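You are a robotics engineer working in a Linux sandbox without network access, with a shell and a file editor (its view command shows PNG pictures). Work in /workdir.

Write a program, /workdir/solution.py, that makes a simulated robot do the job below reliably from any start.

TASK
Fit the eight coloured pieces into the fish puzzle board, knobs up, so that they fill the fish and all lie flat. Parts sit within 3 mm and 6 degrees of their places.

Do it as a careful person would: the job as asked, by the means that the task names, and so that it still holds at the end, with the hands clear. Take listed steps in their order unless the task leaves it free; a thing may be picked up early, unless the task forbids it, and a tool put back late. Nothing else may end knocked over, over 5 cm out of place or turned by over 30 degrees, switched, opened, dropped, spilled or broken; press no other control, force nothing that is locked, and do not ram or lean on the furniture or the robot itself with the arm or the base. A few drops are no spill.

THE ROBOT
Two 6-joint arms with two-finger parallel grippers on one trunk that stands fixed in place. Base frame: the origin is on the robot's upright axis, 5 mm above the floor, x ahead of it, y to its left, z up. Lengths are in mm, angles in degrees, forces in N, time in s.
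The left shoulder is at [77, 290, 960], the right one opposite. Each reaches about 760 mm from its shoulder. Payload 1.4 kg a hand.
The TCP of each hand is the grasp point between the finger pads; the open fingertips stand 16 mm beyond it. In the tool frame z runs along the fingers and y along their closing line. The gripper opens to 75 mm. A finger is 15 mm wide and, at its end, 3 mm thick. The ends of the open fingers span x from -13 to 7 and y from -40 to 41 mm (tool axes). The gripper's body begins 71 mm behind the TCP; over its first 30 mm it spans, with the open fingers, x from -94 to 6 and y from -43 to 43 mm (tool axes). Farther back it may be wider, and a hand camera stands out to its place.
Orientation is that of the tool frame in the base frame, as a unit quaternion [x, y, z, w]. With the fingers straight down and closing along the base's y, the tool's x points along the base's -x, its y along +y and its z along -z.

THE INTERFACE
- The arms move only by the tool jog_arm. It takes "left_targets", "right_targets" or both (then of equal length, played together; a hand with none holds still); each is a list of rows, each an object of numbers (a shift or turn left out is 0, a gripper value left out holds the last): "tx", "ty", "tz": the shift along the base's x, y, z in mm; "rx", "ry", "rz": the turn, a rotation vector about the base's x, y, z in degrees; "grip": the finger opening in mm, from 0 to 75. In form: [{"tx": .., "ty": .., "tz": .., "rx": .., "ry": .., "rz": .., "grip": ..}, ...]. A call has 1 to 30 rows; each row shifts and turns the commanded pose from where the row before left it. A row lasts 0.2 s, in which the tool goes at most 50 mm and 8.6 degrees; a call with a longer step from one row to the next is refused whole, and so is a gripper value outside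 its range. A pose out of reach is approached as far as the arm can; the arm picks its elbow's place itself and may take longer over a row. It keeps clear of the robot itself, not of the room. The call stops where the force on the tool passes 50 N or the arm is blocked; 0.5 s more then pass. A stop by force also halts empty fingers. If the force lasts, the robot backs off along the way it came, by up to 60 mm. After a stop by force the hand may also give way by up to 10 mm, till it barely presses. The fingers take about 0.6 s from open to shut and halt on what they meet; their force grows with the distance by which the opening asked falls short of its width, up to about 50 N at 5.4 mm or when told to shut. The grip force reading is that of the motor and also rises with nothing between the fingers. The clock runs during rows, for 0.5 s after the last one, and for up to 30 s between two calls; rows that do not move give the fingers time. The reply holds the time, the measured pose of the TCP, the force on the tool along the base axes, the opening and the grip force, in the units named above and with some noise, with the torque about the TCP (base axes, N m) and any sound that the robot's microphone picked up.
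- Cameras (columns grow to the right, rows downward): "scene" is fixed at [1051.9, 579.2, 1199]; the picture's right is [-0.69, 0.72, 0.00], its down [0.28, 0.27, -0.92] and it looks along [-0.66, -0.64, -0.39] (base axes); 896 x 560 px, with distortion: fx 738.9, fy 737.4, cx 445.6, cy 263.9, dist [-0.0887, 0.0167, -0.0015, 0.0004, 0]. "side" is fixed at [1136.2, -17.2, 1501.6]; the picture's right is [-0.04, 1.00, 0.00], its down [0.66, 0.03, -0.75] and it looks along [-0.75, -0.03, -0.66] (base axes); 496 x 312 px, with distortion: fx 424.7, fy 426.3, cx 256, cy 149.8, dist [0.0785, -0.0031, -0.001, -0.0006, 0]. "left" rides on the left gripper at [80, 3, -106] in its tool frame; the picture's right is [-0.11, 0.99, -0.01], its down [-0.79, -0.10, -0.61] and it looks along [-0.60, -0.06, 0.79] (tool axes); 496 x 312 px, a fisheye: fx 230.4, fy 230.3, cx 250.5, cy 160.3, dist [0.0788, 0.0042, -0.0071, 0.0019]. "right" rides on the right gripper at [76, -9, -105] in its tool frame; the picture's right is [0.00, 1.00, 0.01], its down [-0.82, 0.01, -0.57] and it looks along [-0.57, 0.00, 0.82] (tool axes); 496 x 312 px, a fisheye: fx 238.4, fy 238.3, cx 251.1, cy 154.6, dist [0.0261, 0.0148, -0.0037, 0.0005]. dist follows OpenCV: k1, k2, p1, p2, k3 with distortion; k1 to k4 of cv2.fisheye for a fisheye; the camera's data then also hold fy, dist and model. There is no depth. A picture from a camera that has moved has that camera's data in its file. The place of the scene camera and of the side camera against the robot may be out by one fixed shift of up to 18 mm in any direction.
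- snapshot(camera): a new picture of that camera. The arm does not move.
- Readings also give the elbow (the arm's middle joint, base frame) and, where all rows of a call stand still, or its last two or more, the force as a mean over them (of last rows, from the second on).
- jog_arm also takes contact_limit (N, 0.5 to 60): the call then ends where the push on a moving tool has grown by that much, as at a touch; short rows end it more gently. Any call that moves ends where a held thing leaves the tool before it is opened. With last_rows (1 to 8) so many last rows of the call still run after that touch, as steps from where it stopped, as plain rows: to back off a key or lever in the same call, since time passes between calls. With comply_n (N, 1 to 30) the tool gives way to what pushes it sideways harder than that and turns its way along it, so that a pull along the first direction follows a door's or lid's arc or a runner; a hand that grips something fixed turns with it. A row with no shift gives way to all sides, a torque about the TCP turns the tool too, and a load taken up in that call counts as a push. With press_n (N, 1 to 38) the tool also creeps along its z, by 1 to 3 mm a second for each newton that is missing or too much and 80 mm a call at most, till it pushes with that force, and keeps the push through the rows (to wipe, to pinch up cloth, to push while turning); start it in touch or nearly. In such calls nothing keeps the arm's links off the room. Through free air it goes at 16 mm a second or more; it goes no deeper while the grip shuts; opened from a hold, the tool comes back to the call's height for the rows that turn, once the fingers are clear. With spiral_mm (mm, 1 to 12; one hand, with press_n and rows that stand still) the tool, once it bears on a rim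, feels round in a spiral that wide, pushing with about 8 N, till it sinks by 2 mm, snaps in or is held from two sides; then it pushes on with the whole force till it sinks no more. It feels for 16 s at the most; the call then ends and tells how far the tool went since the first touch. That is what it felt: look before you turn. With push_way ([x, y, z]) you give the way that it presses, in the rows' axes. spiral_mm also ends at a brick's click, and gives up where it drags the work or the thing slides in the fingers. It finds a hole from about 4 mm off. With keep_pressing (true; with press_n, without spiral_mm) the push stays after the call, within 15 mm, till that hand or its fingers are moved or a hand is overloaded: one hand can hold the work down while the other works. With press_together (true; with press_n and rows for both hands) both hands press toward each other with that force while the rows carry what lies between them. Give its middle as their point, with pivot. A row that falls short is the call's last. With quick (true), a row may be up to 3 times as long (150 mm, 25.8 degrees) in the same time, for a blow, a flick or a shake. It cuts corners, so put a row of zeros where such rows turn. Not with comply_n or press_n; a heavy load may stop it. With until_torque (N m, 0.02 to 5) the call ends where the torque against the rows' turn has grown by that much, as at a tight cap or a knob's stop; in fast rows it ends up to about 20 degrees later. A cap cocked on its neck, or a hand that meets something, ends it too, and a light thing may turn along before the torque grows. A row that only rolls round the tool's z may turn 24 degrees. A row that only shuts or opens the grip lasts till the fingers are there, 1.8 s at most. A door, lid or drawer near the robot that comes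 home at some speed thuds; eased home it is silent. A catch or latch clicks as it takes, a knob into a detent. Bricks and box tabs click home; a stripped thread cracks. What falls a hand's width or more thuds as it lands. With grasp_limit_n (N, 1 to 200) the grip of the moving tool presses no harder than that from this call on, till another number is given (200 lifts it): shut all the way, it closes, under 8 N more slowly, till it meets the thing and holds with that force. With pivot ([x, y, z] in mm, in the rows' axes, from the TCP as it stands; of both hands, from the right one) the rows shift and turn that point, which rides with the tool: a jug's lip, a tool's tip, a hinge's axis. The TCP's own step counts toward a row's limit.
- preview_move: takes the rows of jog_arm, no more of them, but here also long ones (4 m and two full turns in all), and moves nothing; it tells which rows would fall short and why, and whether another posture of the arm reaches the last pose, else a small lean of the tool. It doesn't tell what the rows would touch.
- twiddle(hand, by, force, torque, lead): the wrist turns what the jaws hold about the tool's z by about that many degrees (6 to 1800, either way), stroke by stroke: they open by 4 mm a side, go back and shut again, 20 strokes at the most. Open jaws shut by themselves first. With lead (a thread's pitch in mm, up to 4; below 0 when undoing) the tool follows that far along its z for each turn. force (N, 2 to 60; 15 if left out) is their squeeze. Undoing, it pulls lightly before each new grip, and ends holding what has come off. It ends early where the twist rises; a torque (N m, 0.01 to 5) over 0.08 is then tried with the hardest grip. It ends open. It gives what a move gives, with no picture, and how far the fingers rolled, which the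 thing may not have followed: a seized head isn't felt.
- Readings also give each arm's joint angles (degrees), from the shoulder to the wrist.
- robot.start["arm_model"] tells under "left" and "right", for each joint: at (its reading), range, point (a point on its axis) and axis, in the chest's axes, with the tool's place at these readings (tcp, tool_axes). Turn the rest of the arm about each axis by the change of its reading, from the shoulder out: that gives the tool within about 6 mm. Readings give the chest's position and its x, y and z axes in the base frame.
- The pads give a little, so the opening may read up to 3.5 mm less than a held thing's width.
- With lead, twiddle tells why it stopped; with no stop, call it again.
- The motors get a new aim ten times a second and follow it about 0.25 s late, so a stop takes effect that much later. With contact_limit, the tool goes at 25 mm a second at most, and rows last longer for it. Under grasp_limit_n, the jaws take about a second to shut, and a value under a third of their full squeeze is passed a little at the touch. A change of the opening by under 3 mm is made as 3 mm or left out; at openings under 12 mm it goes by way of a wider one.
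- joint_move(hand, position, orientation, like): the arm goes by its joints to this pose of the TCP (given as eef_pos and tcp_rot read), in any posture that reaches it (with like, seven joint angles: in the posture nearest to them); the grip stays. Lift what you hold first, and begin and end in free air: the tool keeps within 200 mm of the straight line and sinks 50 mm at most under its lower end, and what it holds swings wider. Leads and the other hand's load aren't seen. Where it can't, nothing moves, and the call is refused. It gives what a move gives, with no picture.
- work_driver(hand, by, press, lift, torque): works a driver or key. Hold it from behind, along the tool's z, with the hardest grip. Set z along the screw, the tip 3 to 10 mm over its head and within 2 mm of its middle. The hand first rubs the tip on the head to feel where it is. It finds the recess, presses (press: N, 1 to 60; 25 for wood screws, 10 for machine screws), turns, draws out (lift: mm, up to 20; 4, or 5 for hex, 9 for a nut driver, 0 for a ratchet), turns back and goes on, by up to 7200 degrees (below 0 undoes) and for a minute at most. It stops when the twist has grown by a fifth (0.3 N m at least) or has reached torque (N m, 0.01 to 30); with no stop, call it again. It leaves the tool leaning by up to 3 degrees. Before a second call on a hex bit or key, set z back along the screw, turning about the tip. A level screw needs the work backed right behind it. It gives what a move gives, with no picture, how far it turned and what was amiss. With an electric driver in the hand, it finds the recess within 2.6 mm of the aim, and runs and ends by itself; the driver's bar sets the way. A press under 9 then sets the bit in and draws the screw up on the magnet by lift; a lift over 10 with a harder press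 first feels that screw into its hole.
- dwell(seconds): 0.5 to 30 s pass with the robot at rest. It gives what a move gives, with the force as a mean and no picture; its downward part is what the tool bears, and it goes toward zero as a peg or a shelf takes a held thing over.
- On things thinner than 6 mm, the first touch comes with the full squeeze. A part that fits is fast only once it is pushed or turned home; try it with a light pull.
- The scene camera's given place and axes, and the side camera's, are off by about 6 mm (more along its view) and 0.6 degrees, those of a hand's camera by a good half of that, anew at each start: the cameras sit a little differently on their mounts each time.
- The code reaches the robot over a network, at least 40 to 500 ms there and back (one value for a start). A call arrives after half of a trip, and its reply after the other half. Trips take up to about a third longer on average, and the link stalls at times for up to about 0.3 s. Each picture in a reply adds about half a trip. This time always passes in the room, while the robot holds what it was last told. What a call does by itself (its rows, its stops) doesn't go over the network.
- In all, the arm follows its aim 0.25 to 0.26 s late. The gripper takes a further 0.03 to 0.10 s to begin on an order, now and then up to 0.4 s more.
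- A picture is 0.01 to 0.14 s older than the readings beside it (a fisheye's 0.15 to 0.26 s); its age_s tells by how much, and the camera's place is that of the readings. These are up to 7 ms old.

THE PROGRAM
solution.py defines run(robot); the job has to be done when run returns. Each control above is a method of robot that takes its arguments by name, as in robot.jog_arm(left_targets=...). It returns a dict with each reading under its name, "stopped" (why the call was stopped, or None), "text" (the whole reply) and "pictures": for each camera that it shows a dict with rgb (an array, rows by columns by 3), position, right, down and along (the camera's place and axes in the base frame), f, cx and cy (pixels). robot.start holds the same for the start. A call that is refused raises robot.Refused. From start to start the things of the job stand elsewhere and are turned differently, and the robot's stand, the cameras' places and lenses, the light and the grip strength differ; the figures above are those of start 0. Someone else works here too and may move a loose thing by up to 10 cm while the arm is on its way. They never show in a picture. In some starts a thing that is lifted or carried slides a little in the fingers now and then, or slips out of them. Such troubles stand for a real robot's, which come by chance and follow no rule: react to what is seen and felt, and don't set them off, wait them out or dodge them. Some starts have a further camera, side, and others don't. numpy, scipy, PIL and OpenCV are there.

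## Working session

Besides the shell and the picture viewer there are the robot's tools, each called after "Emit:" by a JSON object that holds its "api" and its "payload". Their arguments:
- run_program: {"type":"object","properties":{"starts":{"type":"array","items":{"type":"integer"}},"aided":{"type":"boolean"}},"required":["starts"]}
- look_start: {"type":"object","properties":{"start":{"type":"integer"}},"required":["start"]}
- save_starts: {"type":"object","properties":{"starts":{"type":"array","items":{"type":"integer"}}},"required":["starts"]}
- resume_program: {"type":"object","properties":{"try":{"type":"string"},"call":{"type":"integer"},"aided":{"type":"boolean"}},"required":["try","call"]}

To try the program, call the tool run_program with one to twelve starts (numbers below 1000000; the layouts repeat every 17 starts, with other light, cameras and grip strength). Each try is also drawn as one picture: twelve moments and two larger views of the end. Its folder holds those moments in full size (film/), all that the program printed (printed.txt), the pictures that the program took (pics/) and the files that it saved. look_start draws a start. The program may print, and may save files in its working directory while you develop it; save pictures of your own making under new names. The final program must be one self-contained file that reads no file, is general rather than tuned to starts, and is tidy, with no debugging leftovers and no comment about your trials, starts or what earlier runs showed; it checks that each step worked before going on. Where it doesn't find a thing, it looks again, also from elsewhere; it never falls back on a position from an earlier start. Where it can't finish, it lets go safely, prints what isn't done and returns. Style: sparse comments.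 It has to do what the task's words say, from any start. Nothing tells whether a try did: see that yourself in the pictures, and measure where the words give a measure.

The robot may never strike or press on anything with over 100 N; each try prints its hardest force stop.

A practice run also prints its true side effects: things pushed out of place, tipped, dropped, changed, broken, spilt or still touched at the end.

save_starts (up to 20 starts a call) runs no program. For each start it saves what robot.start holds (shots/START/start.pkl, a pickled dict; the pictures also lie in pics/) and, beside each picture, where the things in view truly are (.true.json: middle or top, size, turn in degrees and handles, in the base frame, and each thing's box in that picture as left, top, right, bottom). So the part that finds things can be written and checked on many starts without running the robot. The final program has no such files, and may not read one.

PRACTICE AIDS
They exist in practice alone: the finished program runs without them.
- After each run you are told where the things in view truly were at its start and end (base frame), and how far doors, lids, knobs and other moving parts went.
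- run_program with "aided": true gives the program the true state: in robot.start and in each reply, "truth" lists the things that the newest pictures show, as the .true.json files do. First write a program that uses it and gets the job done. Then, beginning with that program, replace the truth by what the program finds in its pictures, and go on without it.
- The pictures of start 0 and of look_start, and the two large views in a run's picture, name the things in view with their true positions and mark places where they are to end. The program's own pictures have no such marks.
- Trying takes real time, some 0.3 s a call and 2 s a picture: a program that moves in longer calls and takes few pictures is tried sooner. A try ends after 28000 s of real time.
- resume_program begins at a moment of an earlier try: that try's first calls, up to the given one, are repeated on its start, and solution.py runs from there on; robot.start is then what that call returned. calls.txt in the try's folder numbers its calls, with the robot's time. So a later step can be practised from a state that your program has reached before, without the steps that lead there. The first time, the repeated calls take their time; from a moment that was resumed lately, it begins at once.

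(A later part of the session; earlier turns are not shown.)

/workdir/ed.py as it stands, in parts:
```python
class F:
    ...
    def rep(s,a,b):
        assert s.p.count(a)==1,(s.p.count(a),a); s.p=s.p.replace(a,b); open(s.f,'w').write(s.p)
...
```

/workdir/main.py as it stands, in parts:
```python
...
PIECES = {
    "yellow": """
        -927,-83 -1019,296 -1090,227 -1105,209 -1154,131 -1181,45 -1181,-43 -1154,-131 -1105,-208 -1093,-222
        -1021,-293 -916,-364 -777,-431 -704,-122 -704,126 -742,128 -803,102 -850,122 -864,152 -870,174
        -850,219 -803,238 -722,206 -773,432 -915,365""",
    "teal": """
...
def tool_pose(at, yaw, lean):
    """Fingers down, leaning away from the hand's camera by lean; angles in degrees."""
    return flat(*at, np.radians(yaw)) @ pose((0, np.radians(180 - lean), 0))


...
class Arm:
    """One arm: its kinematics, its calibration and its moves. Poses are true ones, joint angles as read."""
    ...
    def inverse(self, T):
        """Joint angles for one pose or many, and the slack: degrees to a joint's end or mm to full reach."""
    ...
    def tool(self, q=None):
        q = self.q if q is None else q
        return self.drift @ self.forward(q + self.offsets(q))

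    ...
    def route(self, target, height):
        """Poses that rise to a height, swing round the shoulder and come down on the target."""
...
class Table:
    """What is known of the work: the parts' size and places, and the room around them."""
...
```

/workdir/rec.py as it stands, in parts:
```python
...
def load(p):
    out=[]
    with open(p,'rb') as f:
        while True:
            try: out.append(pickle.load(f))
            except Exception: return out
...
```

```bash
cd /workdir && cut -c1-200 src/p0.py | head -30; cat src/p1.py; cat smoke.py; cat build.py; cat rec.py
```

```text
"""Fits the eight knobbed pieces into the fish puzzle board.

The board and the pieces are found by fitting their outlines to the hand cameras' pictures. Views of the
board calibrate the arms. Each piece is taken by its knob, put down on the way if one grasp cannot bring
it home, and steered into its place by sight.
"""
from contextlib import suppress

import cv2
import numpy as np
from scipy.ndimage import map_coordinates
from scipy.optimize import least_squares, minimize
from scipy.spatial.transform import Rotation

# The assembled puzzle at nominal size, in tenths of a mm. A piece's first point is its knob.
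PIECES = {
    "yellow": """
        -927,-83 -1019,296 -1090,227 -1105,209 -1154,131 -1181,45 -1181,-43 -1154,-131 -1105,-208 -1093,-222
        -1021,-293 -916,-364 -777,-431 -704,-122 -704,126 -742,128 -803,102 -850,122 -864,152 -870,174
        -850,219 -803,238 -722,206 -773,432 -915,365""",
    "teal": """
        -523,284 -714,204 -748,205 -804,230 -846,212 -863,171 -846,130 -819,117 -800,112 -745,136 -694,136
        -693,25 -351,25 -352,54 -376,114 -357,162 -318,180 -297,179 -260,162 -241,115 -265,58 -266,25
        -165,25 -163,116 -254,514 -350,515 -505,499 -660,467 -765,432""",
    "white": """
        -533,-290 -697,-120 -769,-431 -673,-463 -511,-498 -350,-515 -255,-514 -193,-254 -242,-282 -274,-296
        -321,-277 -341,-230 -329,-196 -319,-180 -275,-161 -221,-183 -176,-179 -162,-119 -162,16 -274,17
        -273,57 -247,112 -263,152 -272,161 -308,175 -351,159 -371,114 -345,58 -344,17 -696,18""",
    "orange": """
        41,-88 -155,119 -156,-119 -171,-184 -217,-188 -274,-167 -317,-187 -334,-229 -316,-273 -266,-292
BOARD = "board"
BOARD_TOP, FLOOR, THICKNESS, KNOB_TOP, KNOB_RADIUS = 21.47, 16.0, 10.58, 29.0, 6.45

# Hue, its tolerance, and the least and greatest saturation of a piece's top.
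COLOURS = {
    "yellow": (45, 24, 0.3, 1), "teal": (175, 50, 0.1, 1), "white": (40, 180, 0, 0.42),
    "orange": (18, 28, 0.25, 1), "blue": (220, 55, 0.08, 1), "red": (0, 32, 0.22, 1),
    "green": (108, 50, 0.08, 1), "purple": (285, 60, 0.06, 1),
}

JOINTS = [0, 1, 3, 4, 5, 6]
FINGERTIP = np.array([6.3, 1.3, 15.2])
TABLE_GUESS = 750.0


class Trouble(Exception):
    """A step did not work out."""


def pose(turn=(0, 0, 0), at=(0, 0, 0)):
    """A rigid transform from a rotation vector and a shift."""
    T = np.eye(4)
    T[:3, :3] = cv2.Rodrigues(np.array(turn, float))[0]
    T[:3, 3] = at
    return T


def shift(x=0.0, y=0.0, z=0.0):
    return pose(at=(x, y, z))


def flat(x, y, z, yaw):
    return pose((0, 0, yaw), (x, y, z))


def tool_pose(at, yaw, lean):
    """Fingers down, leaning away from the hand's camera by lean; angles in degrees."""
    return flat(*at, np.radians(yaw)) @ pose((0, np.radians(180 - lean), 0))


def twist(d):
    return pose(d[3:], d[:3])


def untwist(T):
    return np.r_[T[:3, 3], Rotation.from_matrix(T[:3, :3]).as_rotvec()]


def difference(A, B):
    """The shift and the turn, in the base's axes, that lead from pose B to pose A."""
    return np.r_[A[:3, 3] - B[:3, 3], Rotation.from_matrix(A[:3, :3] @ B[:3, :3].T).as_rotvec()]


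def apply(T, points):
    return points @ np.swapaxes(T[..., :3, :3], -1, -2) + T[..., None, :3, 3]


def yaw_of(T):
    return np.arctan2(T[1, 0], T[0, 0])


def tilt_of(T):
    return np.degrees(np.arccos(np.clip(T[2, 2], -1, 1)))


def length(v):
    return np.linalg.norm(v, axis=-1)


def lookup(grid, at):
    """The nearest cell of a picture or map; at is (column, row)."""
    cell = np.clip(np.rint(at).astype(int), 0, np.array(grid.shape[1::-1]) - 1)
    return grid[cell[..., 1], cell[..., 0]]


def disc(radius):
    return cv2.getStructuringElement(cv2.MORPH_ELLIPSE, (2 * radius + 1, 2 * radius + 1))


inv = np.linalg.inv


class Shape:
    """A part as a prism: samples of its upper and lower edges, and the distance from its outline.

    A piece's frame lies in its underside below the knob, the board's in the middle of its underside.
    """

    CELL = 0.2

    def __init__(self, name, scale):
        def parse(text):
            return np.array([p.split(",") for p in text.split()], float) * scale / 10

        if name == BOARD:
            self.top, self.knob_top = BOARD_TOP * scale, None
            loops = [(parse(RIM), 0.0, 3.0), (parse(RECESS), FLOOR * scale, 1.5)]
        else:
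            corners = parse(PIECES[name])
            self.top, self.knob_top = THICKNESS * scale, KNOB_TOP * scale
            self.home = shift(*corners[0], FLOOR * scale)
            loops = [(corners[1:] - corners[0], 0.0, 1.3)]
        self.knob_radius = KNOB_RADIUS * scale
        self.corners = loops[0][0]
        self.radius = length(self.corners).max()

        lower, along = [], []
        for corners, z, step in loops:
            for a, b in zip(corners, np.roll(corners, -1, 0)):
                count = max(1, int((length(b - a) - 1.6) / step) + 1)
                way = (b - a) / length(b - a)
                lower += [(*((a + b) / 2 + way * step * (i - (count - 1) / 2)), z) for i in range(count)]
                along += [(*way, 0.0)] * count
        self.lower = np.array(lower)
        self.upper = self.lower * [1, 1, 0] + [0, 0, self.top]
        self.along = np.array(along)

        self.origin = self.corners.min(0) - 10
        solid = np.zeros(((self.corners.max(0) + 10 - self.origin) / self.CELL).astype(int)[::-1], np.uint8)
        cv2.fillPoly(solid, [np.rint((c - self.origin) / self.CELL).astype(np.int32) for c, _, _ in loops], 1)
        outside, inside = (cv2.distanceTransform(m, cv2.DIST_L2, 5) for m in (1 - solid, solid))
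        self.field = (outside - inside + solid) * self.CELL
        grid = np.mgrid[-40:41:3, -40:41:3].reshape(2, -1).T
        grid = grid[(self.distance(grid) < -3) & (length(grid) > self.knob_radius + 3)]
        self.face = np.c_[grid, np.full(len(grid), self.top)]
        self.knob = np.mgrid[-2:3:2, -2:3:2, 21:28:3].reshape(3, -1).T * scale

    def distance(self, xy):
        return lookup(self.field, (xy - self.origin) / self.CELL)

    def smooth_distance(self, xy):
        return map_coordinates(self.field, ((xy - self.origin) / self.CELL).T[::-1], float, 1, "nearest")

    def hides(self, points, eye, margin):
        """Which points the part hides from the eye; all in its own frame."""
        slope = (eye - points)[:, :2] / np.maximum((eye - points)[:, 2:], 1)
        xy, z = points[:, :2], points[:, 2]
        rise = np.linspace(np.maximum(-z, 0), self.top - z, 6)[..., None]
        hidden = (z < self.top - 0.7) & (self.distance(xy + slope * rise).min(0) < margin)
        if self.knob_top:
            nearest = -(xy * slope).sum(1) / ((slope**2).sum(1) + 1e-9)
            rise = np.clip(nearest, np.maximum(self.top - z, 0), self.knob_top - z)
            hidden |= (z < self.knob_top) & (length(xy + slope * rise[:, None]) < self.knob_radius + 2.5)
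        return hidden


def edge_directions(image, noise):
    """Edges as vectors of their doubled direction, of length 1 where they stand out from the noise."""
    gx, gy = (cv2.Sobel(image, cv2.CV_32F, *d) / 8 for d in ((1, 0), (0, 1)))
    field = np.dstack([(gy * gy - gx * gx).sum(2), -2 * (gx * gy).sum(2)])
    return (field / (length(field)[..., None] + noise**2)).astype(np.float32)


def doubled(v):
    return np.c_[v[:, 0] ** 2 - v[:, 1] ** 2, 2 * v[:, 0] * v[:, 1]]


def warmth(colour):
    return (colour[0] - colour[2]) / (colour[0] + colour[2] + 1)


def camera_pose(picture):
    axes = np.array([picture[k] for k in ("right", "down", "along")]).T
    return pose(Rotation.from_matrix(axes).as_rotvec(), picture["position"])


class View:
    """A picture with its camera."""

    def __init__(self, picture):
        self.rgb = np.asarray(picture["rgb"], np.uint8)
        self.image = cv2.GaussianBlur(self.rgb.astype(np.float32), (0, 0), 0.55)
        self.focal = np.array([picture["f"], picture.get("fy", picture["f"])])
        self.centre = np.array([picture["cx"], picture["cy"]])
        self.dist = np.array(picture.get("dist", np.zeros(5)), float)
        self.fisheye = picture.get("model") == "fisheye"
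        self.pose = camera_pose(picture)
        self.blind = cv2.dilate(cv2.erode((self.image.max(2) < 10).astype(np.uint8), disc(5)), disc(9))
        cv2.rectangle(self.blind, (0, 0), (self.blind.shape[1] - 1, self.blind.shape[0] - 1), 1, 6)
        self.noise = 1.0 + 1.2 * np.median(length(np.diff(self.image, axis=0))[self.blind[1:] == 0])

    def project(self, points):
        """Pixels of points in the camera's frame."""
        x, y, z = np.moveaxis(points, -1, 0)
        k = self.dist
        if self.fisheye:
            r = np.hypot(x, y) + 1e-9
            angle = np.arctan2(r, z)
            gain = angle * np.polyval([*k[3::-1], 1], np.minimum(angle**2, 2)) / r
            u, v = x * gain, y * gain
        else:
            x, y = x / np.maximum(z, 1), y / np.maximum(z, 1)
            r2 = np.minimum(x * x + y * y, 1)
            gain = 1 + r2 * (k[0] + r2 * (k[1] + r2 * k[4]))
            u = x * gain + 2 * k[2] * x * y + k[3] * (r2 + 2 * x * x)
            v = y * gain + 2 * k[3] * x * y + k[2] * (r2 + 2 * y * y)
        return np.stack([u, v], -1) * self.focal + self.centre

    def pixels(self, points):
        return self.project(apply(inv(self.pose), points))

    def sample(self, uv, method=cv2.INTER_LINEAR):
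        return cv2.remap(self.image, uv.astype(np.float32), None, method, borderMode=cv2.BORDER_REPLICATE)

    def cover_gripper(self, mount, opening):
        tip = [(7, 0, 16), (7, 3, 16), (0, 0, 16), (0, 3, 16)]
        root = [(4, 0, -70), (-12, 32, -55), (-10, 32, -72), (-80, 0, -65), (-80, 32, -65)]
        finger = np.array(tip + root) + [0, opening / 2, 0]
        body = np.array([(x, y, z) for x in (-94, 6) for y in (-50, 50) for z in (-71, -140)])
        cover = np.zeros_like(self.blind)
        for corners in finger, finger * [1, -1, 1], body:
            filled = np.linspace(corners[:, None], corners[None], 5).reshape(-1, 3)
            uv = np.rint(self.project(apply(inv(mount), filled))).astype(np.int32)
            cv2.fillConvexPoly(cover, cv2.convexHull(uv), 1)
        self.blind |= cv2.dilate(cover, disc(5))

    def colour_at(self, points):
        uv = self.pixels(points)
        uv = uv[lookup(self.blind, uv) == 0]
        return np.median(lookup(self.image, uv), 0) if len(uv) > 0.2 * len(points) else None

    def has_colour(self, name, shape, place):
        face, knob = (self.colour_at(apply(place, points)) for points in (shape.face, shape.knob))
        if face is None:
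            return False
        hue, saturation, _ = cv2.cvtColor(face[None, None] / 255, cv2.COLOR_RGB2HSV)[0, 0]
        usual, tolerance, low, high = COLOURS[name]
        if name == "white" and knob is not None and warmth(knob) < warmth(face) + 0.06:
            return False
        return abs((hue - usual + 180) % 360 - 180) <= tolerance and low <= saturation <= high

    def search(self, shape, guess, reach, turn, cell, count):
        """Likely poses of a part within reach (mm) and turn (degrees) of a guess, with their ratings."""
        half, span = int(shape.radius / cell) + 2, int(reach / cell) + 1
        steps = np.arange(-half - span, half + span + 1) * cell
        plane = np.dstack([*np.meshgrid(steps, steps), np.full((len(steps),) * 2, shape.top)])
        uv = self.pixels(apply(guess, plane))
        edges = edge_directions(cv2.GaussianBlur(self.sample(uv), (0, 0), 0.6), self.noise)
        edges = cv2.GaussianBlur(edges * (lookup(self.blind, uv) == 0)[..., None], (0, 0), 0.8)
        found = []
        for yaw in np.radians(np.linspace(-turn, turn, 2 * int(np.radians(turn) * half / 2.5) + 3)):
            spin = flat(0, 0, 0, yaw)
            column, row = np.rint(apply(spin, shape.upper)[:, :2] / cell + half).astype(int).T
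            template = np.zeros((2 * half + 1, 2 * half + 1, 2), np.float32)
            np.add.at(template, (row, column), doubled(apply(spin, shape.along)) / len(row))
            _, rating, _, at = cv2.minMaxLoc(cv2.matchTemplate(edges, template, cv2.TM_CCORR))
            found.append((rating, guess @ flat(*(np.array(at) - span) * cell, 0, yaw)))
        best = []
        for rating, place in sorted(found, key=lambda f: -f[0]):
            apart = all(length(apply(place - other, shape.upper)).max() > 4 * cell for _, other in best)
            if apart and len(best) < count:
                best.append((rating, place))
        return best

    def visible_edges(self, shapes, places, name):
        """A part's edge samples that show, their directions and their weights; places are in the camera's frame."""
        shape, n = shapes[name], len(shapes[name].upper)
        own, along = np.r_[shape.upper, shape.lower], np.r_[shape.along, shape.along]
        points = apply(places[name], own)
        uv = self.project(points)
        way = self.project(apply(places[name], shape.upper + 0.1 * shape.along)) - uv[:n]
        side = ((uv[n:] - uv[:n]) * way[:, ::-1] * [-1, 1]).sum(1) / (length(way) + 1e-9)
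        keep = np.r_[np.ones(n, bool), side > 3.2] & (lookup(self.blind, uv) == 0)
        keep = np.flatnonzero(keep & (points[:, 2] > 0.45 * length(points)))
        for other, place in places.items():
            back = inv(place)
            keep = keep[~shapes[other].hides(apply(back, points[keep]), back[:3, 3], -0.7 if other == name else 2)]
        return own[keep], along[keep], np.tile(np.where((side > 0.3) & (side < 3.2), 0.4, 1), 2)[keep]

    def nearest_edges(self, uv, way, reach):
        """How far the picture's edges lie beside the expected ones, in pixels, and how clear they are."""
        normal = way[:, ::-1] * [-1, 1]
        steps = np.arange(-reach - 2, reach + 2.1, 0.5)
        across = uv[:, None] + normal[:, None] * steps[:, None]
        lines = [self.sample(across + i * way[:, None], cv2.INTER_CUBIC) for i in (-1, 0, 1)]
        profile = sum(lines) / 3
        slope = 2 * length(np.gradient(profile, axis=1))
        peak = (slope >= np.roll(slope, 1, 1)) & (slope > np.roll(slope, -1, 1)) & (np.abs(steps) <= reach)
        peak &= slope > length(lines[2] - lines[0])
        merit = peak * np.sqrt(slope) * np.exp(-0.8 * (steps / reach) ** 2)
        i, k = np.arange(len(uv)), np.clip(merit.argmax(1), 4, len(steps) - 5)
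        before, at, after = slope[i, k - 1], slope[i, k], slope[i, k + 1]
        offset = steps[k] + np.clip(0.25 * (before - after) / np.minimum(before - 2 * at + after, -1e-6), -1, 1)
        # Blur moves an edge towards its darker side.
        a, b = profile[i, k - 4], profile[i, k + 4]
        contrast = ((a - b) ** 3 / (a + b + 20)).sum(1) / (((a - b) ** 2).sum(1) + 1)
        return offset - 0.2 * contrast, peak[i, k] * at / self.noise

    def fit(self, shapes, places, doubts, camera_doubt, reaches, held=None):
        """Fits the camera's pose and the parts' places to the picture's edges.

        Doubts are standard deviations of twists, each in its own frame. A held part rides with the camera.
        Returns the camera's pose, the places, and the share of each part's expected edges that was found.
        """
        names = list(places)
        start = {name: inv(self.pose) @ places[name] for name in names}
        prior = 1 / np.concatenate([camera_doubt] + [doubts[name] for name in names]) ** 2
        state = np.zeros((len(names) + 1, 6))
        now, shares = dict(start), dict.fromkeys(names, 0.0)
        for number, reach in enumerate(reaches):
            if number % 2 == 0:
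                edges = {name: self.visible_edges(shapes, now, name) for name in names}
            terms = []
            for slot, name in enumerate(names, 1):
                own, along, weight = edges[name]
                if len(own) < 30:
                    shares[name] = 0.0
                    continue
                points = apply(now[name], own)
                uv = self.project(points)
                flow = (self.project(points[:, None] + 0.01 * np.eye(3)) - uv[:, None]) * 100
                way = np.einsum("nij,ni->nj", flow, along @ now[name][:3, :3].T)
                density = weight * np.minimum(length(way), 1.5) / 1.5
                way /= length(way)[:, None]
                offset, clarity = self.nearest_edges(uv, way, reach)
                pull = np.einsum("nij,nj->ni", flow, way[:, ::-1] * [-1, 1])
                own_pull = pull @ now[name][:3, :3]
                rows = np.c_[np.c_[pull, np.cross(points, pull)] * (name != held), own_pull, np.cross(own, own_pull)]
                terms.append((name, np.r_[0:6, 6 * slot : 6 * slot + 6], rows, offset, clarity, density))
            step = np.zeros(state.size)
            for spread in np.array([0.8, 0.5, 0.3, 0.2, 0.2]) * reach:
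                normal, pulls = np.diag(prior), -prior * state.ravel()
                for name, columns, rows, offset, clarity, density in terms:
                    miss = offset - rows @ step[columns]
                    weighted = rows.T * 4 * density * np.minimum(clarity / 2, 1) ** 2 / (1 + (miss / spread) ** 2)
                    normal[np.ix_(columns, columns)] += weighted @ rows
                    pulls[columns] += weighted @ offset
                    shares[name] = np.average((np.abs(miss) < 0.8) & (clarity > 1), weights=density)
                step = np.linalg.solve(normal, pulls)
            state += step.reshape(-1, 6)
            for name, own_twist in zip(names, state[1:]):
                now[name] = twist(state[0] * (name != held)) @ start[name] @ twist(own_twist)
        camera = self.pose @ inv(twist(state[0]))
        return camera, {name: camera @ now[name] for name in names}, shares


def doubt(across, up, tilt, turn):
    return np.array([across, across, up, *np.radians([tilt, tilt, turn])])


FIXED = doubt(0.001, 0.001, 0.001, 0.001)
LYING = doubt(5, 0.02, 0.02, 10)
FREE = doubt(20, 20, 10, 20)
# replays a run, then goes on with a dummy robot to shake out exceptions
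import sys,rec,main,random,time
from main import *
class R(rec.Replay):
    live=True
    def __getattr__(s,name):
        def call(**kw):
            s.n+=1
            if s.live and s.n<len(s.C) and s.C[s.n][0]==name and list(kw)==list(s.C[s.n][1]): return s.C[s.n][2]
            if s.live: s.live=False; s.end=min(s.n,len(s.C)); print('dummy from',s.n)
            if s.n>s.end+int(sys.argv[2]): raise s.Refused('end')
            c=[c for c in s.C[1:s.end] if (c[0]=='snapshot')==(name=='snapshot') and (name!='snapshot' or c[1]==kw)]
            return c[-1][2]
        return call
r=R(sys.argv[1]); main.trace=lambda *a: (not r.live or len(sys.argv)>3) and a[0] not in('sight','seat','ins','pick','held') and print(r.n,*a); main.keep=lambda **k:None
main.run(r)
import sys,glob,re
src=''.join(open(f).read() for f in sorted(glob.glob('/workdir/src/p*.py')))
open('/workdir/main.py','w').write(src)
if len(sys.argv)>1 and sys.argv[1]=='final':
    open('/workdir/solution.py','w').write(''.join(l for l in src.splitlines(True) if '#DEV' not in l))
elif len(sys.argv)>1 and sys.argv[1]=='dev':
    open('/workdir/solution.py','w').write(src+'''
import sys; sys.path.append('/workdir')
import rec
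run=rec.wrap(run,globals())
''')
import pickle,time,cv2,traceback,numpy as np
np.set_printoptions(suppress=True,precision=2,linewidth=220)
cv2.setNumThreads(1)
class Rec:
    def __init__(s,robot):
        s._r=robot; s.start=robot.start; s.Refused=robot.Refused; s.f=open('calls.pkl','wb'); s.n=0; pickle.dump(('start',{},robot.start),s.f); s.clock=0
    def __getattr__(s,name):
        def call(**kw):
            s.n+=1
            try: r=getattr(s._r,name)(**kw)
            except s.Refused as e: pickle.dump((name,kw,'REFUSED '+str(e)),s.f); raise
            s.clock=r.get('clock',s.clock); s.last=r if 'clock' in r and 'left_force' in r else s.__dict__.get('last')
            pickle.dump((name,kw,r),s.f); s.f.flush(); return r
        return call
def wrap(run,G):
    def go(robot):
        R=Rec(robot); f=open('trace.txt','w'); fv=open('views.pkl','wb'); t0=time.time()
        G['trace']=lambda *a: print(f'[{R.n}]',*a,file=f,flush=True)
        G['keep']=lambda **k: (pickle.dump(dict(n=R.n,**k),fv),fv.flush())
        try: run(R)
        except Exception: traceback.print_exc(file=f); print(traceback.format_exc()[-700:])
        finally: f.close(); print('calls',R.n,'clock',R.clock,'real',round(time.time()-t0),'cpu',round(time.process_time()))
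    return go
def load(p):
    out=[]
    with open(p,'rb') as f:
        while True:
            try: out.append(pickle.load(f))
            except Exception: return out
class Replay:
    class Refused(Exception): pass
    def __init__(s,run): s.C=load(f'/workdir/runs/{run}/calls.pkl'); s.start=s.C[0][2]; s.n=0
    def __getattr__(s,name):
        def call(**kw):
            s.n+=1; c=s.C[s.n]; assert c[0]==name,(s.n,c[0],name); return c[2]
        return call
def truth(run):
    import json,glob
    i=int(run.split('start')[1])%17; T={}
    for f in glob.glob(f'/workdir/shots/{i}/pics/*.true.json')+glob.glob(f'/workdir/shots/{i+17}/pics/*.true.json'):
        t=json.load(open(f)); t=t if isinstance(t,list) else t['things']
        for x in t: T['board' if 'board' in x['name'] else x['name'].replace(' puzzle piece','')]=x
    return T
```

```bash
cd /workdir && cat ed.py sum.py tr.sh && python - <<'E'
from ed import F
f=F(4)
f.rep("""        self.table = Table()

    def go_high""","""        self.table = Table()
        self.failed, self.clearest = {}, {}

    def go_high""")
f.rep("table, tries, self.failed = self.table, dict.fromkeys(PIECES, 0), {}","table, tries = self.table, dict.fromkeys(PIECES, 0)")
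E
python build.py dev; python -m pyflakes main.py 2>/dev/null | grep -v "undefined name 'trace'\|undefined name 'keep'"; nproc; ls runs | tail -8
```

```text
class F:
    def __init__(s,n): s.f=f'/workdir/src/p{n}.py'; s.p=open(s.f).read()
    def rep(s,a,b):
        assert s.p.count(a)==1,(s.p.count(a),a); s.p=s.p.replace(a,b); open(s.f,'w').write(s.p)
    def cut(s,a,b,new):
        i=s.p.index(a); j=s.p.index(b,i) if b else len(s.p); s.p=s.p[:i]+new+s.p[j:]; open(s.f,'w').write(s.p)
import sys,re,glob
for run in sys.argv[1:]:
  for d in sorted(glob.glob(f'runs/{run}*'),key=lambda s:int(s.split('start')[1])):
    print('==',d[5:]); out=''; cnt={}
    def flush():
        global out,cnt
        out+=''.join(f' {k}{v}' for k,v in cnt.items()); cnt={}
    seats=0
    for l in open(d+'/trace.txt'):
        w=re.sub(r'\[ +','[',l).split()
        if len(w)<2 or l[0]!='[': continue
        k=w[1]
        if k in('pick','ins','in','seat'): cnt[k]=cnt.get(k,0)+1; continue
        if k=='PLAN':
            flush(); 
            if not out.split()[1:2]==[w[2]]: print(out); out=f'{w[0]} {w[2]}'
            out+=f' |{w[4][0]}{float(w[6]):.0f}'+('' if w[7]=='None' else 'S')
        elif k=='posture': flush(); out+=f' q3={float(w[4]):.0f}'
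        elif k=='TROUBLE': flush(); out+=f' !!{w[0]}'+' '.join(w[2:])+'!!'
        elif k=='found' and (float(w[3])<.8 or 'pick' in out): flush(); out+=f' F:{w[2]}{float(w[3]):.2f}'
        elif k=='held' and float(w[3])<.7: cnt['lowheld']=cnt.get('lowheld',0)+1
        elif k=='Traceback': out+=' CRASH'
    flush(); print(out)
#!/bin/bash
# tr.sh run from to
grep -v sight runs/$1/trace.txt | awk -v a=${2:-0} -v b=${3:-99999} '{n=substr($1,2)+0} n>=a&&n<=b' | sed -E 's/([0-9]\.[0-9]{2})[0-9]+/\1/g; s/ +/ /g; s/\[ /[/g; s/np.float64//g; s/([^0-9])0\./\1./g' | cut -c1-170
2
016_start4
017_start0
017_start1
017_start3
017_start4
018_start0
018_start1
018_start4
```

Emit:
{"api": "run_program", "payload": {"starts": [2,15,16], "aided": true}}

```text
start 2: the program ran to its end; ended at 2 s after 2 calls; force stops 0; side effects: none; picture: runs/019_start2/film.png
truly, at the start (base frame, mm): fish puzzle board middle [407.0, -74.0, 752.0], turned -85.0 degrees; yellow puzzle piece middle [237.0, 371.0, 756.0], turned -113.0 degrees; teal puzzle piece middle [255.0, 225.0, 756.0], turned 169.0 degrees; white puzzle piece middle [362.0, 402.0, 756.0], turned 9.0 degrees; orange puzzle piece middle [272.0, 134.0, 756.0], turned -100.0 degrees; blue puzzle piece middle [452.0, -361.0, 756.0], turned 45.0 degrees; red puzzle piece middle [227.0, -126.0, 756.0], turned -1.0 degrees; green puzzle piece middle [433.0, -276.0, 756.0], turned 24.0 degrees; purple puzzle piece middle [290.0, -355.0, 756.0], turned 136.0 degrees; flat table carton first short flap middle [491.0, 234.0, 807.0], turned to -0.0 degrees (shut 0.0, open 110.0); flat table carton back long flap middle [473.0, 306.0, 812.0], turned to -0.0 degrees (shut 0.0, open 110.0); flat table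 carton front long flap middle [523.0, 300.0, 812.0], turned to -0.0 degrees (shut 0.0, open 110.0); flat table carton middle [498.0, 303.0, 773.0], turned 84.0 degrees; flat table carton second short flap middle [505.0, 372.0, 807.0], turned to -0.0 degrees (shut 0.0, open 110.0)
truly, at the end (base frame, mm): fish puzzle board middle [407.0, -74.0, 752.0], turned -85.0 degrees; yellow puzzle piece middle [237.0, 371.0, 756.0], turned -113.0 degrees; teal puzzle piece middle [255.0, 225.0, 756.0], turned 169.0 degrees; white puzzle piece middle [362.0, 402.0, 756.0], turned 9.0 degrees; orange puzzle piece middle [272.0, 134.0, 756.0], turned -100.0 degrees; blue puzzle piece middle [452.0, -361.0, 756.0], turned 45.0 degrees; red puzzle piece middle [227.0, -126.0, 756.0], turned -1.0 degrees; green puzzle piece middle [433.0, -276.0, 756.0], turned 24.0 degrees; purple puzzle piece middle [290.0, -355.0, 756.0], turned 136.0 degrees; flat table carton first short flap middle [491.0, 234.0, 807.0], turned to -0.0 degrees (shut 0.0, open 110.0); flat table carton back long flap middle [473.0, 306.0, 812.0], turned to -0.0 degrees (shut 0.0, open 110.0); flat table carton front long flap middle [523.0, 300.0, 812.0], turned to -0.0 degrees (shut 0.0, open 110.0); flat table carton middle [498.0, 303.0, 773.0], turned 84.0 degrees; flat table carton second short flap middle [505.0, 372.0, 807.0], turned to -0.0 degrees (shut 0.0, open 110.0)
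truly, parts that move: flat table carton first short flap turns from 0 (shut) to 110 (open) degrees: -0 at the start, -0 to -0 on the way, -0 at the end; flat table carton back long flap turns from 0 (shut) to 110 (open) degrees: -0 at the start, -0 to -0 on the way, -0 at the end; flat table carton front long flap turns from 0 (shut) to 110 (open) degrees: -0 at the start, -0 to -0 on the way, -0 at the end; flat table carton second short flap turns from 0 (shut) to 110 (open) degrees: -0 at the start, -0 to -0 on the way, -0 at the end
Giving up: out of the right arm's reach.
Not in the board: yellow, teal, white, orange, blue, red, green, purple.
calls 2 clock 1.9 real 1 cpu 0

start 15: the program ran to its end; ended at 882 s after 544 calls; force stops 0; side effects: none; picture: runs/019_start15/film.png
truly, at the start (base frame, mm): fish puzzle board middle [540.0, -268.0, 752.0], turned 101.0 degrees; yellow puzzle piece middle [452.0, 240.0, 755.0], turned 57.0 degrees; teal puzzle piece middle [571.0, 4.0, 755.0], turned 117.0 degrees; white puzzle piece middle [409.0, -475.0, 755.0], turned -147.0 degrees; orange puzzle piece middle [371.0, 64.0, 755.0], turned 145.0 degrees; blue puzzle piece middle [655.0, -488.0, 755.0], turned 123.0 degrees; red puzzle piece middle [371.0, -113.0, 755.0], turned 175.0 degrees; green puzzle piece middle [522.0, -493.0, 755.0], turned 140.0 degrees; purple puzzle piece middle [351.0, 301.0, 755.0], turned 52.0 degrees; flat table carton first short flap middle [607.0, 124.0, 805.0], turned to -0.0 degrees (shut 0.0, open 110.0); flat table carton back long flap middle [590.0, 192.0, 809.0], turned to -0.0 degrees (shut 0.0, open 110.0); flat table carton front long flap middle [638.0, 187.0, 809.0], turned to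 -0.0 degrees (shut 0.0, open 110.0); flat table carton middle [614.0, 190.0, 771.0], turned 84.0 degrees
truly, at the end (base frame, mm): fish puzzle board middle [540.0, -268.0, 752.0], turned 101.0 degrees; yellow puzzle piece middle [559.0, -364.0, 772.0], turned 100.0 degrees; teal puzzle piece middle [522.0, -326.0, 772.0], turned 101.0 degrees; white puzzle piece middle [565.0, -312.0, 772.0], turned 101.0 degrees; orange puzzle piece middle [540.0, -273.0, 772.0], turned 101.0 degrees; blue puzzle piece middle [531.0, -228.0, 772.0], turned 101.0 degrees; red puzzle piece middle [522.0, -179.0, 772.0], turned 101.0 degrees; green puzzle piece middle [482.0, -285.0, 772.0], turned 101.0 degrees; purple puzzle piece middle [596.0, -254.0, 772.0], turned 101.0 degrees; tall table carton back long flap middle [642.0, 446.0, 900.0], turned to -0.0 degrees (shut 0.0, open 110.0); tall table carton first short flap middle [642.0, 387.0, 895.0], turned to -0.0 degrees (shut 0.0, open 110.0); flat table carton back long flap middle [590.0, 192.0, 809.0], turned to -0.0 degrees (shut 0.0, open 110.0); tall table carton middle [670.0, 426.0, 816.0], turned 55.0 degrees; tall table carton front long flap middle [698.0, 406.0, 900.0], turned to -0.0 degrees (shut 0.0, open 110.0)
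truly, parts that move: flat table carton first short flap turns from 0 (shut) to 110 (open) degrees: -0 at the start, -0 to -0 on the way, -0 at the end; flat table carton back long flap turns from 0 (shut) to 110 (open) degrees: -0 at the start, -0 to -0 on the way, -0 at the end; flat table carton front long flap turns from 0 (shut) to 110 (open) degrees: -0 at the start, -0 to -0 on the way, -0 at the end; tall table carton first short flap turns from 0 (shut) to 110 (open) degrees: -0 at the start, -0 to -0 on the way, -0 at the end; tall table carton back long flap turns from 0 (shut) to 110 (open) degrees: -0 at the start, -0 to -0 on the way, -0 at the end; tall table carton front long flap turns from 0 (shut) to 110 (open) degrees: -0 at the start, -0 to -0 on the way, -0 at the end; tall table carton second short flap turns from 0 (shut) to 110 (open) degrees: -0 at the start, -0 to -0 on the way, -0 at the end; flat table carton second short flap turns from 0 (shut) to 110 (open) degrees: -0 at the start, -0 to -0 on the way, -0 at the end
All eight pieces sit flat in the board.
calls 544 clock 881.5 real 911 cpu 50

start 16: the program ran to its end; ended at 796 s after 422 calls; force stops 0; side effects: none; picture: runs/019_start16/film.png
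truly, at the start (base frame, mm): fish puzzle board middle [563.0, -115.0, 763.0], turned -82.0 degrees; yellow puzzle piece middle [646.0, -432.0, 767.0], turned -3.0 degrees; teal puzzle piece middle [392.0, -50.0, 767.0], turned 12.0 degrees; white puzzle piece middle [406.0, -182.0, 767.0], turned -164.0 degrees; orange puzzle piece middle [475.0, -434.0, 767.0], turned -38.0 degrees; blue puzzle piece middle [526.0, 164.0, 767.0], turned 173.0 degrees; red puzzle piece middle [387.0, 134.0, 767.0], turned 106.0 degrees; green puzzle piece middle [396.0, 258.0, 767.0], turned -32.0 degrees; purple puzzle piece middle [605.0, -320.0, 767.0], turned 175.0 degrees; tall table carton back long flap middle [628.0, 476.0, 906.0], turned to -0.0 degrees (shut 0.0, open 110.0); tall table carton first short flap middle [666.0, 433.0, 901.0], turned to -0.0 degrees (shut 0.0, open 110.0); flat table carton back long flap middle [616.0, 237.0, 824.0], turned to -0.0 degrees (shut 0.0, open 110.0); flat table carton second short flap middle [648.0, 305.0, 819.0], turned to -0.0 degrees (shut 0.0, open 110.0); tall table carton middle [661.0, 480.0, 825.0], turned 96.0 degrees; tall table carton front long flap middle [695.0, 483.0, 906.0], turned to -0.0 degrees (shut 0.0, open 110.0); flat table carton middle [641.0, 235.0, 784.0], turned 85.0 degrees
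truly, at the end (base frame, mm): fish puzzle board middle [563.0, -115.0, 763.0], turned -82.0 degrees; yellow puzzle piece middle [549.0, -17.0, 784.0], turned -82.0 degrees; teal puzzle piece middle [584.0, -57.0, 784.0], turned -82.0 degrees; white puzzle piece middle [540.0, -69.0, 784.0], turned -82.0 degrees; orange puzzle piece middle [563.0, -110.0, 784.0], turned -82.0 degrees; blue puzzle piece middle [569.0, -156.0, 784.0], turned -83.0 degrees; red puzzle piece middle [576.0, -207.0, 784.0], turned -82.0 degrees; green puzzle piece middle [622.0, -101.0, 784.0], turned -82.0 degrees; purple puzzle piece middle [505.0, -126.0, 784.0], turned -82.0 degrees; tall table carton back long flap middle [628.0, 476.0, 906.0], turned to -0.0 degrees (shut 0.0, open 110.0); tall table carton first short flap middle [666.0, 433.0, 901.0], turned to -0.0 degrees (shut 0.0, open 110.0); flat table carton back long flap middle [616.0, 237.0, 824.0], turned to -0.0 degrees (shut 0.0, open 110.0); flat table carton second short flap middle [648.0, 305.0, 819.0], turned to -0.0 degrees (shut 0.0, open 110.0); tall table carton middle [661.0, 480.0, 825.0], turned 96.0 degrees; tall table carton front long flap middle [695.0, 483.0, 906.0], turned to -0.0 degrees (shut 0.0, open 110.0)
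truly, parts that move: tall table carton back long flap turns from 0 (shut) to 110 (open) degrees: -0 at the start, -0 to -0 on the way, -0 at the end; tall table carton first short flap turns from 0 (shut) to 110 (open) degrees: -0 at the start, -0 to -0 on the way, -0 at the end; flat table carton back long flap turns from 0 (shut) to 110 (open) degrees: -0 at the start, -0 to -0 on the way, -0 at the end; flat table carton second short flap turns from 0 (shut) to 110 (open) degrees: -0 at the start, -0 to -0 on the way, -0 at the end; tall table carton front long flap turns from 0 (shut) to 110 (open) degrees: -0 at the start, -0 to -0 on the way, -0 at the end; flat table carton first short flap turns from 0 (shut) to 110 (open) degrees: -0 at the start, -0 to -0 on the way, -0 at the end; flat table carton front long flap turns from 0 (shut) to 110 (open) degrees: -0 at the start, -0 to -0 on the way, -0 at the end
All eight pieces sit flat in the board.
calls 422 clock 795.5 real 699 cpu 48
```

```bash
cd /workdir && python sum.py 019; cat > t12.py <<'E'
import pickle,numpy as np,main
from main import *
np.set_printoptions(suppress=True,precision=1,linewidth=200)
class R: pass
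for s in range(34):
    r=R(); r.start=pickle.load(open(f'shots/{s}/start.pkl','rb'))
    out=[]
    for h in 'left','right':
        a=Arm(r,h)
        q,sl=a.inverse(a.tool())
        rt=a.route(tool_pose((260,a.side*420,965),a.side*25,5),965)
        out+=[a.tool()[:3,3].round(),np.degrees(a.q).round(),round(float(sl),1),round(a.inverse(rt)[1].min(),1)]
    print(s,*out)
print(np.degrees(a.limits))
E
python t12.py
```

```text
== 019_start2

== 019_start15

[52] yellow |l15S pick2 |r-10 pick3 q3=64 ins9 in3 seat1
[114] teal |r36S pick6 |r0 pick3 q3=76 ins8 in2 seat1
[176] white |r21 pick2 q3=67 ins28 in2 seat1
[251] orange |r0 pick2 q3=68 ins19 lowheld1 in1 seat1
[307] blue |r41S pick7 |r0 pick4 q3=78 ins10 in1 seat1
[377] red |r0 pick2 q3=76 ins8 in1 seat1
[410] green |r0 pick2 q3=81 ins13 in2 seat1
[456] purple |l8S pick1 |r21 pick2 q3=58 ins20 in1 seat9
== 019_start16

[54] yellow |r36S pick2 |r26 pick2 q3=56 ins2 in3 seat1
[97] teal |r31 pick2 q3=56 ins11 in1 seat1
[136] white |r21 pick4 q3=60 ins17 in3 seat1
[195] orange |r21 pick2 q3=64 ins2 in3 seat1
[222] blue |r45S pick3 |r26 pick2 q3=67 ins9 in1 seat1
[278] red |l8S pick3 |r21 pick2 q3=62 ins3 in1 seat1
[323] green |l8S pick2 |r36 pick1 q3=58 ins5 lowheld2 in3 seat1
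[371] purple |r15 pick3 q3=75 ins12 in1 seat9
0 [308. 124. 999.] [31. 15. 83. 82. 89. 30.] 6.4 6.4 [ 302. -136.  965.] [30. 13. 94. 73. 89. 29.] 14.7 14.7
1 [320.  95. 975.] [34. 21. 81. 78. 90. 34.] 10.0 10.0 [ 245. -480. 1020.] [-38.   5.  91.  84.  91. -37.] 3.6 3.6
2 [269.  46. 993.] [45. 19. 79. 82. 90. 45.] 6.2 6.2 [ 280. -178. 1026.] [24.  5. 89. 86. 89. 24.] 1.9 1.9
3 [264.  57. 963.] [44. 16. 90. 74. 89. 43.] 14.3 13.8 [ 332. -214.  990.] [15. 12. 89. 79. 91. 15.] 8.9 8.9
4 [303. 394. 966.] [-18.   7. 100.  73.  91. -17.] 15.0 15.0 [ 313. -240. 1004.] [11.  7. 92. 81. 89. 11.] 6.6 6.6
5 [ 294.  154. 1017.] [27. 10. 86. 85. 89. 27.] 3.4 4.0 [ 265. -457.  969.] [-32.   6. 101.  74.  91. -31.] 14.3 14.3
6 [300. 397. 971.] [-19.   7.  99.  75.  90. -18.] 13.5 13.5 [ 279. -278. 1019.] [ 4. -1. 97. 85. 89.  4.] 3.4 3.4
7 [311. 370. 958.] [-13.   8. 101.  72.  91. -13.] 16.5 14.9 [ 178. -527. 1006.] [-54.   2.  97.  81.  90. -54.] 6.9 6.9
8 [270.  32. 963.] [47. 21. 83. 75. 90. 46.] 12.6 12.2 [ 350. -269.  961.] [ 5. 14. 93. 73. 89.  5.] 14.9 14.0
9 [305. 385. 969.] [-16.   7.  99.  74.  91. -16.] 13.8 13.8 [ 283. -279. 1030.] [ 5. -0. 93. 87. 91.  5.] 1.4 1.4
10 [316. 100. 968.] [34. 20. 84. 76. 89. 33.] 12.0 12.0 [ 263. -464.  966.] [-33.   6. 102.  73.  90. -33.] 15.3 15.3
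11 [293. 158. 979.] [27.  8. 96. 76. 89. 26.] 12.4 12.4 [ 270. -454. 1016.] [-31.   6.  90.  84.  91. -30.] 4.4 4.4
12 [271.  -7. 971.] [50. 29. 71. 80. 90. 49.] 7.9 7.9 [ 263. -297.  966.] [  1.  -5. 113.  73.  91.   1.] 15.3 15.3
13 [309. 116. 976.] [32. 16. 87. 77. 89. 31.] 11.4 11.4 [ 266. -455.  972.] [-31.   6. 101.  75.  91. -31.] 13.4 13.4
14 [269.  44. 981.] [46. 19. 82. 79. 90. 45.] 9.4 9.4 [ 293. -158. 1001.] [27.  9. 90. 81. 89. 27.] 6.9 6.9
15 [ 267.   63. 1012.] [44. 16. 78. 85. 91. 43.] 3.2 4.1 [ 275. -187. 1019.] [23.  3. 93. 85. 89. 23.] 3.4 3.4
16 [298. 398. 970.] [-19.   7. 100.  74.  91. -18.] 13.6 13.6 [ 312. -299.  971.] [ -0.   5. 101.  74.  89.  -0.] 14.2 14.2
17 [300. 147. 964.] [28. 11. 96. 73. 90. 28.] 15.3 15.0 [ 270. -452. 1021.] [-31.   6.  89.  85.  91. -30.] 2.9 2.9
18 [ 276.  441. 1003.] [-28.   6.  94.  81.  90. -28.] 6.8 6.8 [ 246. -482.  971.] [-38.   5. 102.  74.  91. -38.] 14.4 14.4
19 [317.  95. 961.] [34. 20. 85. 75. 89. 33.] 13.2 12.4 [ 315. -236. 1002.] [12.  8. 92. 81. 89. 11.] 7.0 7.0
20 [318. 104. 962.] [33. 19. 86. 75. 91. 33.] 13.3 12.6 [ 321. -232.  999.] [13.  9. 91. 81. 91. 12.] 7.4 7.4
21 [273.  11. 969.] [49. 26. 76. 79. 91. 48.] 9.4 9.4 [ 287. -270.  967.] [  6.   0. 107.  72.  89.   6.] 15.6 15.6
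22 [ 294.  158. 1016.] [27.  9. 86. 85. 89. 26.] 3.4 4.0 [ 309. -111.  971.] [33. 18. 86. 77. 89. 32.] 10.9 10.9
23 [299. 397. 971.] [-19.   7.  99.  75.  90. -18.] 13.4 13.4 [ 322. -281. 1002.] [ 3.  8. 91. 81. 89.  3.] 6.9 6.9
24 [310. 370. 958.] [-13.   8. 102.  72.  91. -13.] 16.4 14.8 [ 256. -299. 1001.] [  0.  -7. 106.  81.  89.  -1.] 7.4 7.4
25 [264.  60. 964.] [44. 16. 90. 73. 90. 43.] 14.5 14.3 [ 364. -285.  961.] [ 2. 17. 89. 74. 89.  2.] 14.1 13.3
26 [304. 385. 969.] [-16.   7. 100.  74.  91. -16.] 13.9 13.9 [ 343. -369.  971.] [-11.  13.  92.  75.  91. -12.] 13.2 13.2
27 [ 307.  126. 1001.] [31. 15. 83. 82. 89. 30.] 5.7 5.7 [ 265. -465.  965.] [-33.   6. 102.  72.  90. -33.] 15.8 15.8
28 [290. 169. 979.] [26.  7. 98. 75. 90. 25.] 12.7 12.7 [ 270. -454. 1032.] [-31.   6.  86.  87.  91. -30.] 0.7 0.7
29 [269.  16. 970.] [48. 24. 77. 78. 89. 47.] 9.9 9.9 [ 310. -245.  967.] [ 11.   6. 101.  73.  91.  11.] 15.1 15.1
30 [297. 151. 973.] [28. 10. 95. 75. 89. 27.] 13.0 13.0 [ 314. -104.  974.] [33. 19. 84. 77. 89. 32.] 10.9 10.9
31 [264.  73. 979.] [43. 14. 89. 77. 90. 42.] 11.2 11.2 [ 315. -235.  979.] [12.  8. 97. 76. 89. 12.] 12.3 12.3
32 [277. 440. 960.] [-28.   6. 103.  71.  90. -28.] 16.6 15.5 [ 246. -483.  993.] [-38.   5.  97.  78.  91. -37.] 9.5 9.5
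33 [269.  41. 973.] [46. 20. 83. 77. 90. 45.] 10.9 10.9 [ 292. -265. 1023.] [ 7.  2. 93. 85. 89.  7.] 2.6 2.6
[[-148.  173.]
 [ -88.  118.]
 [   2.  175.]
 [ -88.   88.]
 [   2.  178.]
 [-118.  118.]]
```

```bash
cd /workdir && python - <<'E'
from ed import F
f=F(2)
f.rep("if slack < 3.2:","if slack < -3:")
E
python build.py dev; ./tr.sh 019_start15 176 250
```

```text
[176] seat teal .84 [-.55 .08 -.17 .56 -1.47 .15] .77
[176] PLAN white 3.46 right lean 20.99 None
[180] pick [-.66 1.46 -3.99 -.19 -.05 -.21] .8 -2.83
[182] pick [.88 .03 1.13 -.68 -.44 .05] .82 -3.30
[184] held white .8 0 [-.11 .15 -. -.02 -.09 -1.36] 12.0
[187] held white .82 0 [.04 .08 -.09 .04 -.2 -.03] 12.0
[187] posture [-.93 55.52 66.97 39.89 103.9 46.44]
[189] held white .9 0 [.11 .08 .31 -.03 .14 -.01] 12.0
[189] ins [.3 -.2 -18.22 -.04 .41 -.06] gap .30 clear 6.8 sh .94 .91 0 0
[191] ins [-3.02 .03 -18.53 .04 1.07 -.08] gap -1.08 clear 6.5 sh .94 .90 0 0
[193] ins [1.98 -.31 -13.48 .03 -.07 -.18] gap -1.11 clear 2.4 sh .95 .90 0 0
[195] ins [.42 -.33 -13.74 . .3 -.08] gap .22 clear 2.4 sh .95 .91 0 0
[197] ins [.13 .36 -13.84 .21 .39 -.05] gap .16 clear 2.4 sh .94 .89 0 0
[199] ins [.11 -.26 -13.83 .04 .44 -.1 ] gap .25 clear 2.4 sh .95 .91 0 1
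[201] ins [-.37 -.21 -13.92 .08 .54 -.06] gap .16 clear 2.4 sh .95 .91 0 0
[203] ins [-.34 -.24 -13.96 .04 .54 -.08] gap .15 clear 2.4 sh .96 .90 0 1
[205] ins [.82 -.34 -12.9 .05 .3 -.19] gap -.05 clear 1.6 sh .96 .90 0 0
[207] ins [.15 -.02 -13.03 .12 .52 -.07] gap .43 clear 1.5 sh .95 .91 0 0
[209] ins [.53 -.05 -11.35 .09 .39 -.21] gap .20 clear -.1 sh .96 .88 0 0
[211] ins [.12 .35 -11.4 .2 .58 .16] gap .25 clear -.2 sh .96 .89 0 0
[213] ins [-.16 -.52 -11.45 -.07 .73 -.19] gap .07 clear -.2 sh .97 .89 0 0
[215] ins [.84 -.37 -11.25 -.09 .51 -.12] gap -.18 clear -.2 sh .94 .90 0 0
[217] ins [.77 .24 -11.39 .22 .56 -.07] gap -.14 clear -.2 sh .96 .87 0 1
[219] ins [-.57 -.86 -11.78 -.09 1.14 -.66] gap -.01 clear -.2 sh .95 .89 0 0
[221] ins [-.19 -.4 -11.8 .1 1.06 -.39] gap .20 clear -.2 sh .96 .86 0 0
[223] ins [.04 -.24 -11.75 .1 1.03 -.09] gap .13 clear -.2 sh .95 .88 0 0
[225] ins [-.1 -.25 -11.8 .11 1.03 -.2 ] gap .17 clear -.2 sh .95 .89 1 0
[227] ins [-.04 -.27 -11.74 .06 1.01 -.01] gap .09 clear -.2 sh .95 .88 1 0
[229] ins [-.15 -.39 -10.69 .05 1.13 -.62] gap -.03 clear -1.4 sh .94 .93 0 0
[231] ins [-.25 -.35 -10.75 .06 1.3 -.31] gap .01 clear -1.4 sh .95 .92 0 0
[233] ins [.78 .25 -10.44 .12 .86 .27] gap -.26 clear -1.4 sh .94 .91 0 0
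[235] ins [.26 -.01 -10.56 .08 1. -.1 ] gap .07 clear -1.4 sh .95 .91 0 0
[237] ins [-1.55 .74 -8.64 .07 .82 1.18] gap -1.13 clear 2.2 sh .94 .94 0 0
[239] ins [-.71 .22 -8.54 .01 .48 -.1 ] gap -.13 clear 2.4 sh .96 .93 0 0
[241] ins [.33 .18 -8.37 . .27 -.11] gap .88 clear 2.4 sh .94 .94 0 0
[243] ins [.24 .1 -5.61 -.04 .26 .09] gap .83 clear -.3 sh .97 .93 0 0
[245] in [.85 -1.13 -1.79 -.55 -.01 -.08]
[247] in [.32 . -2.01 -.19 .19 -.02]
```

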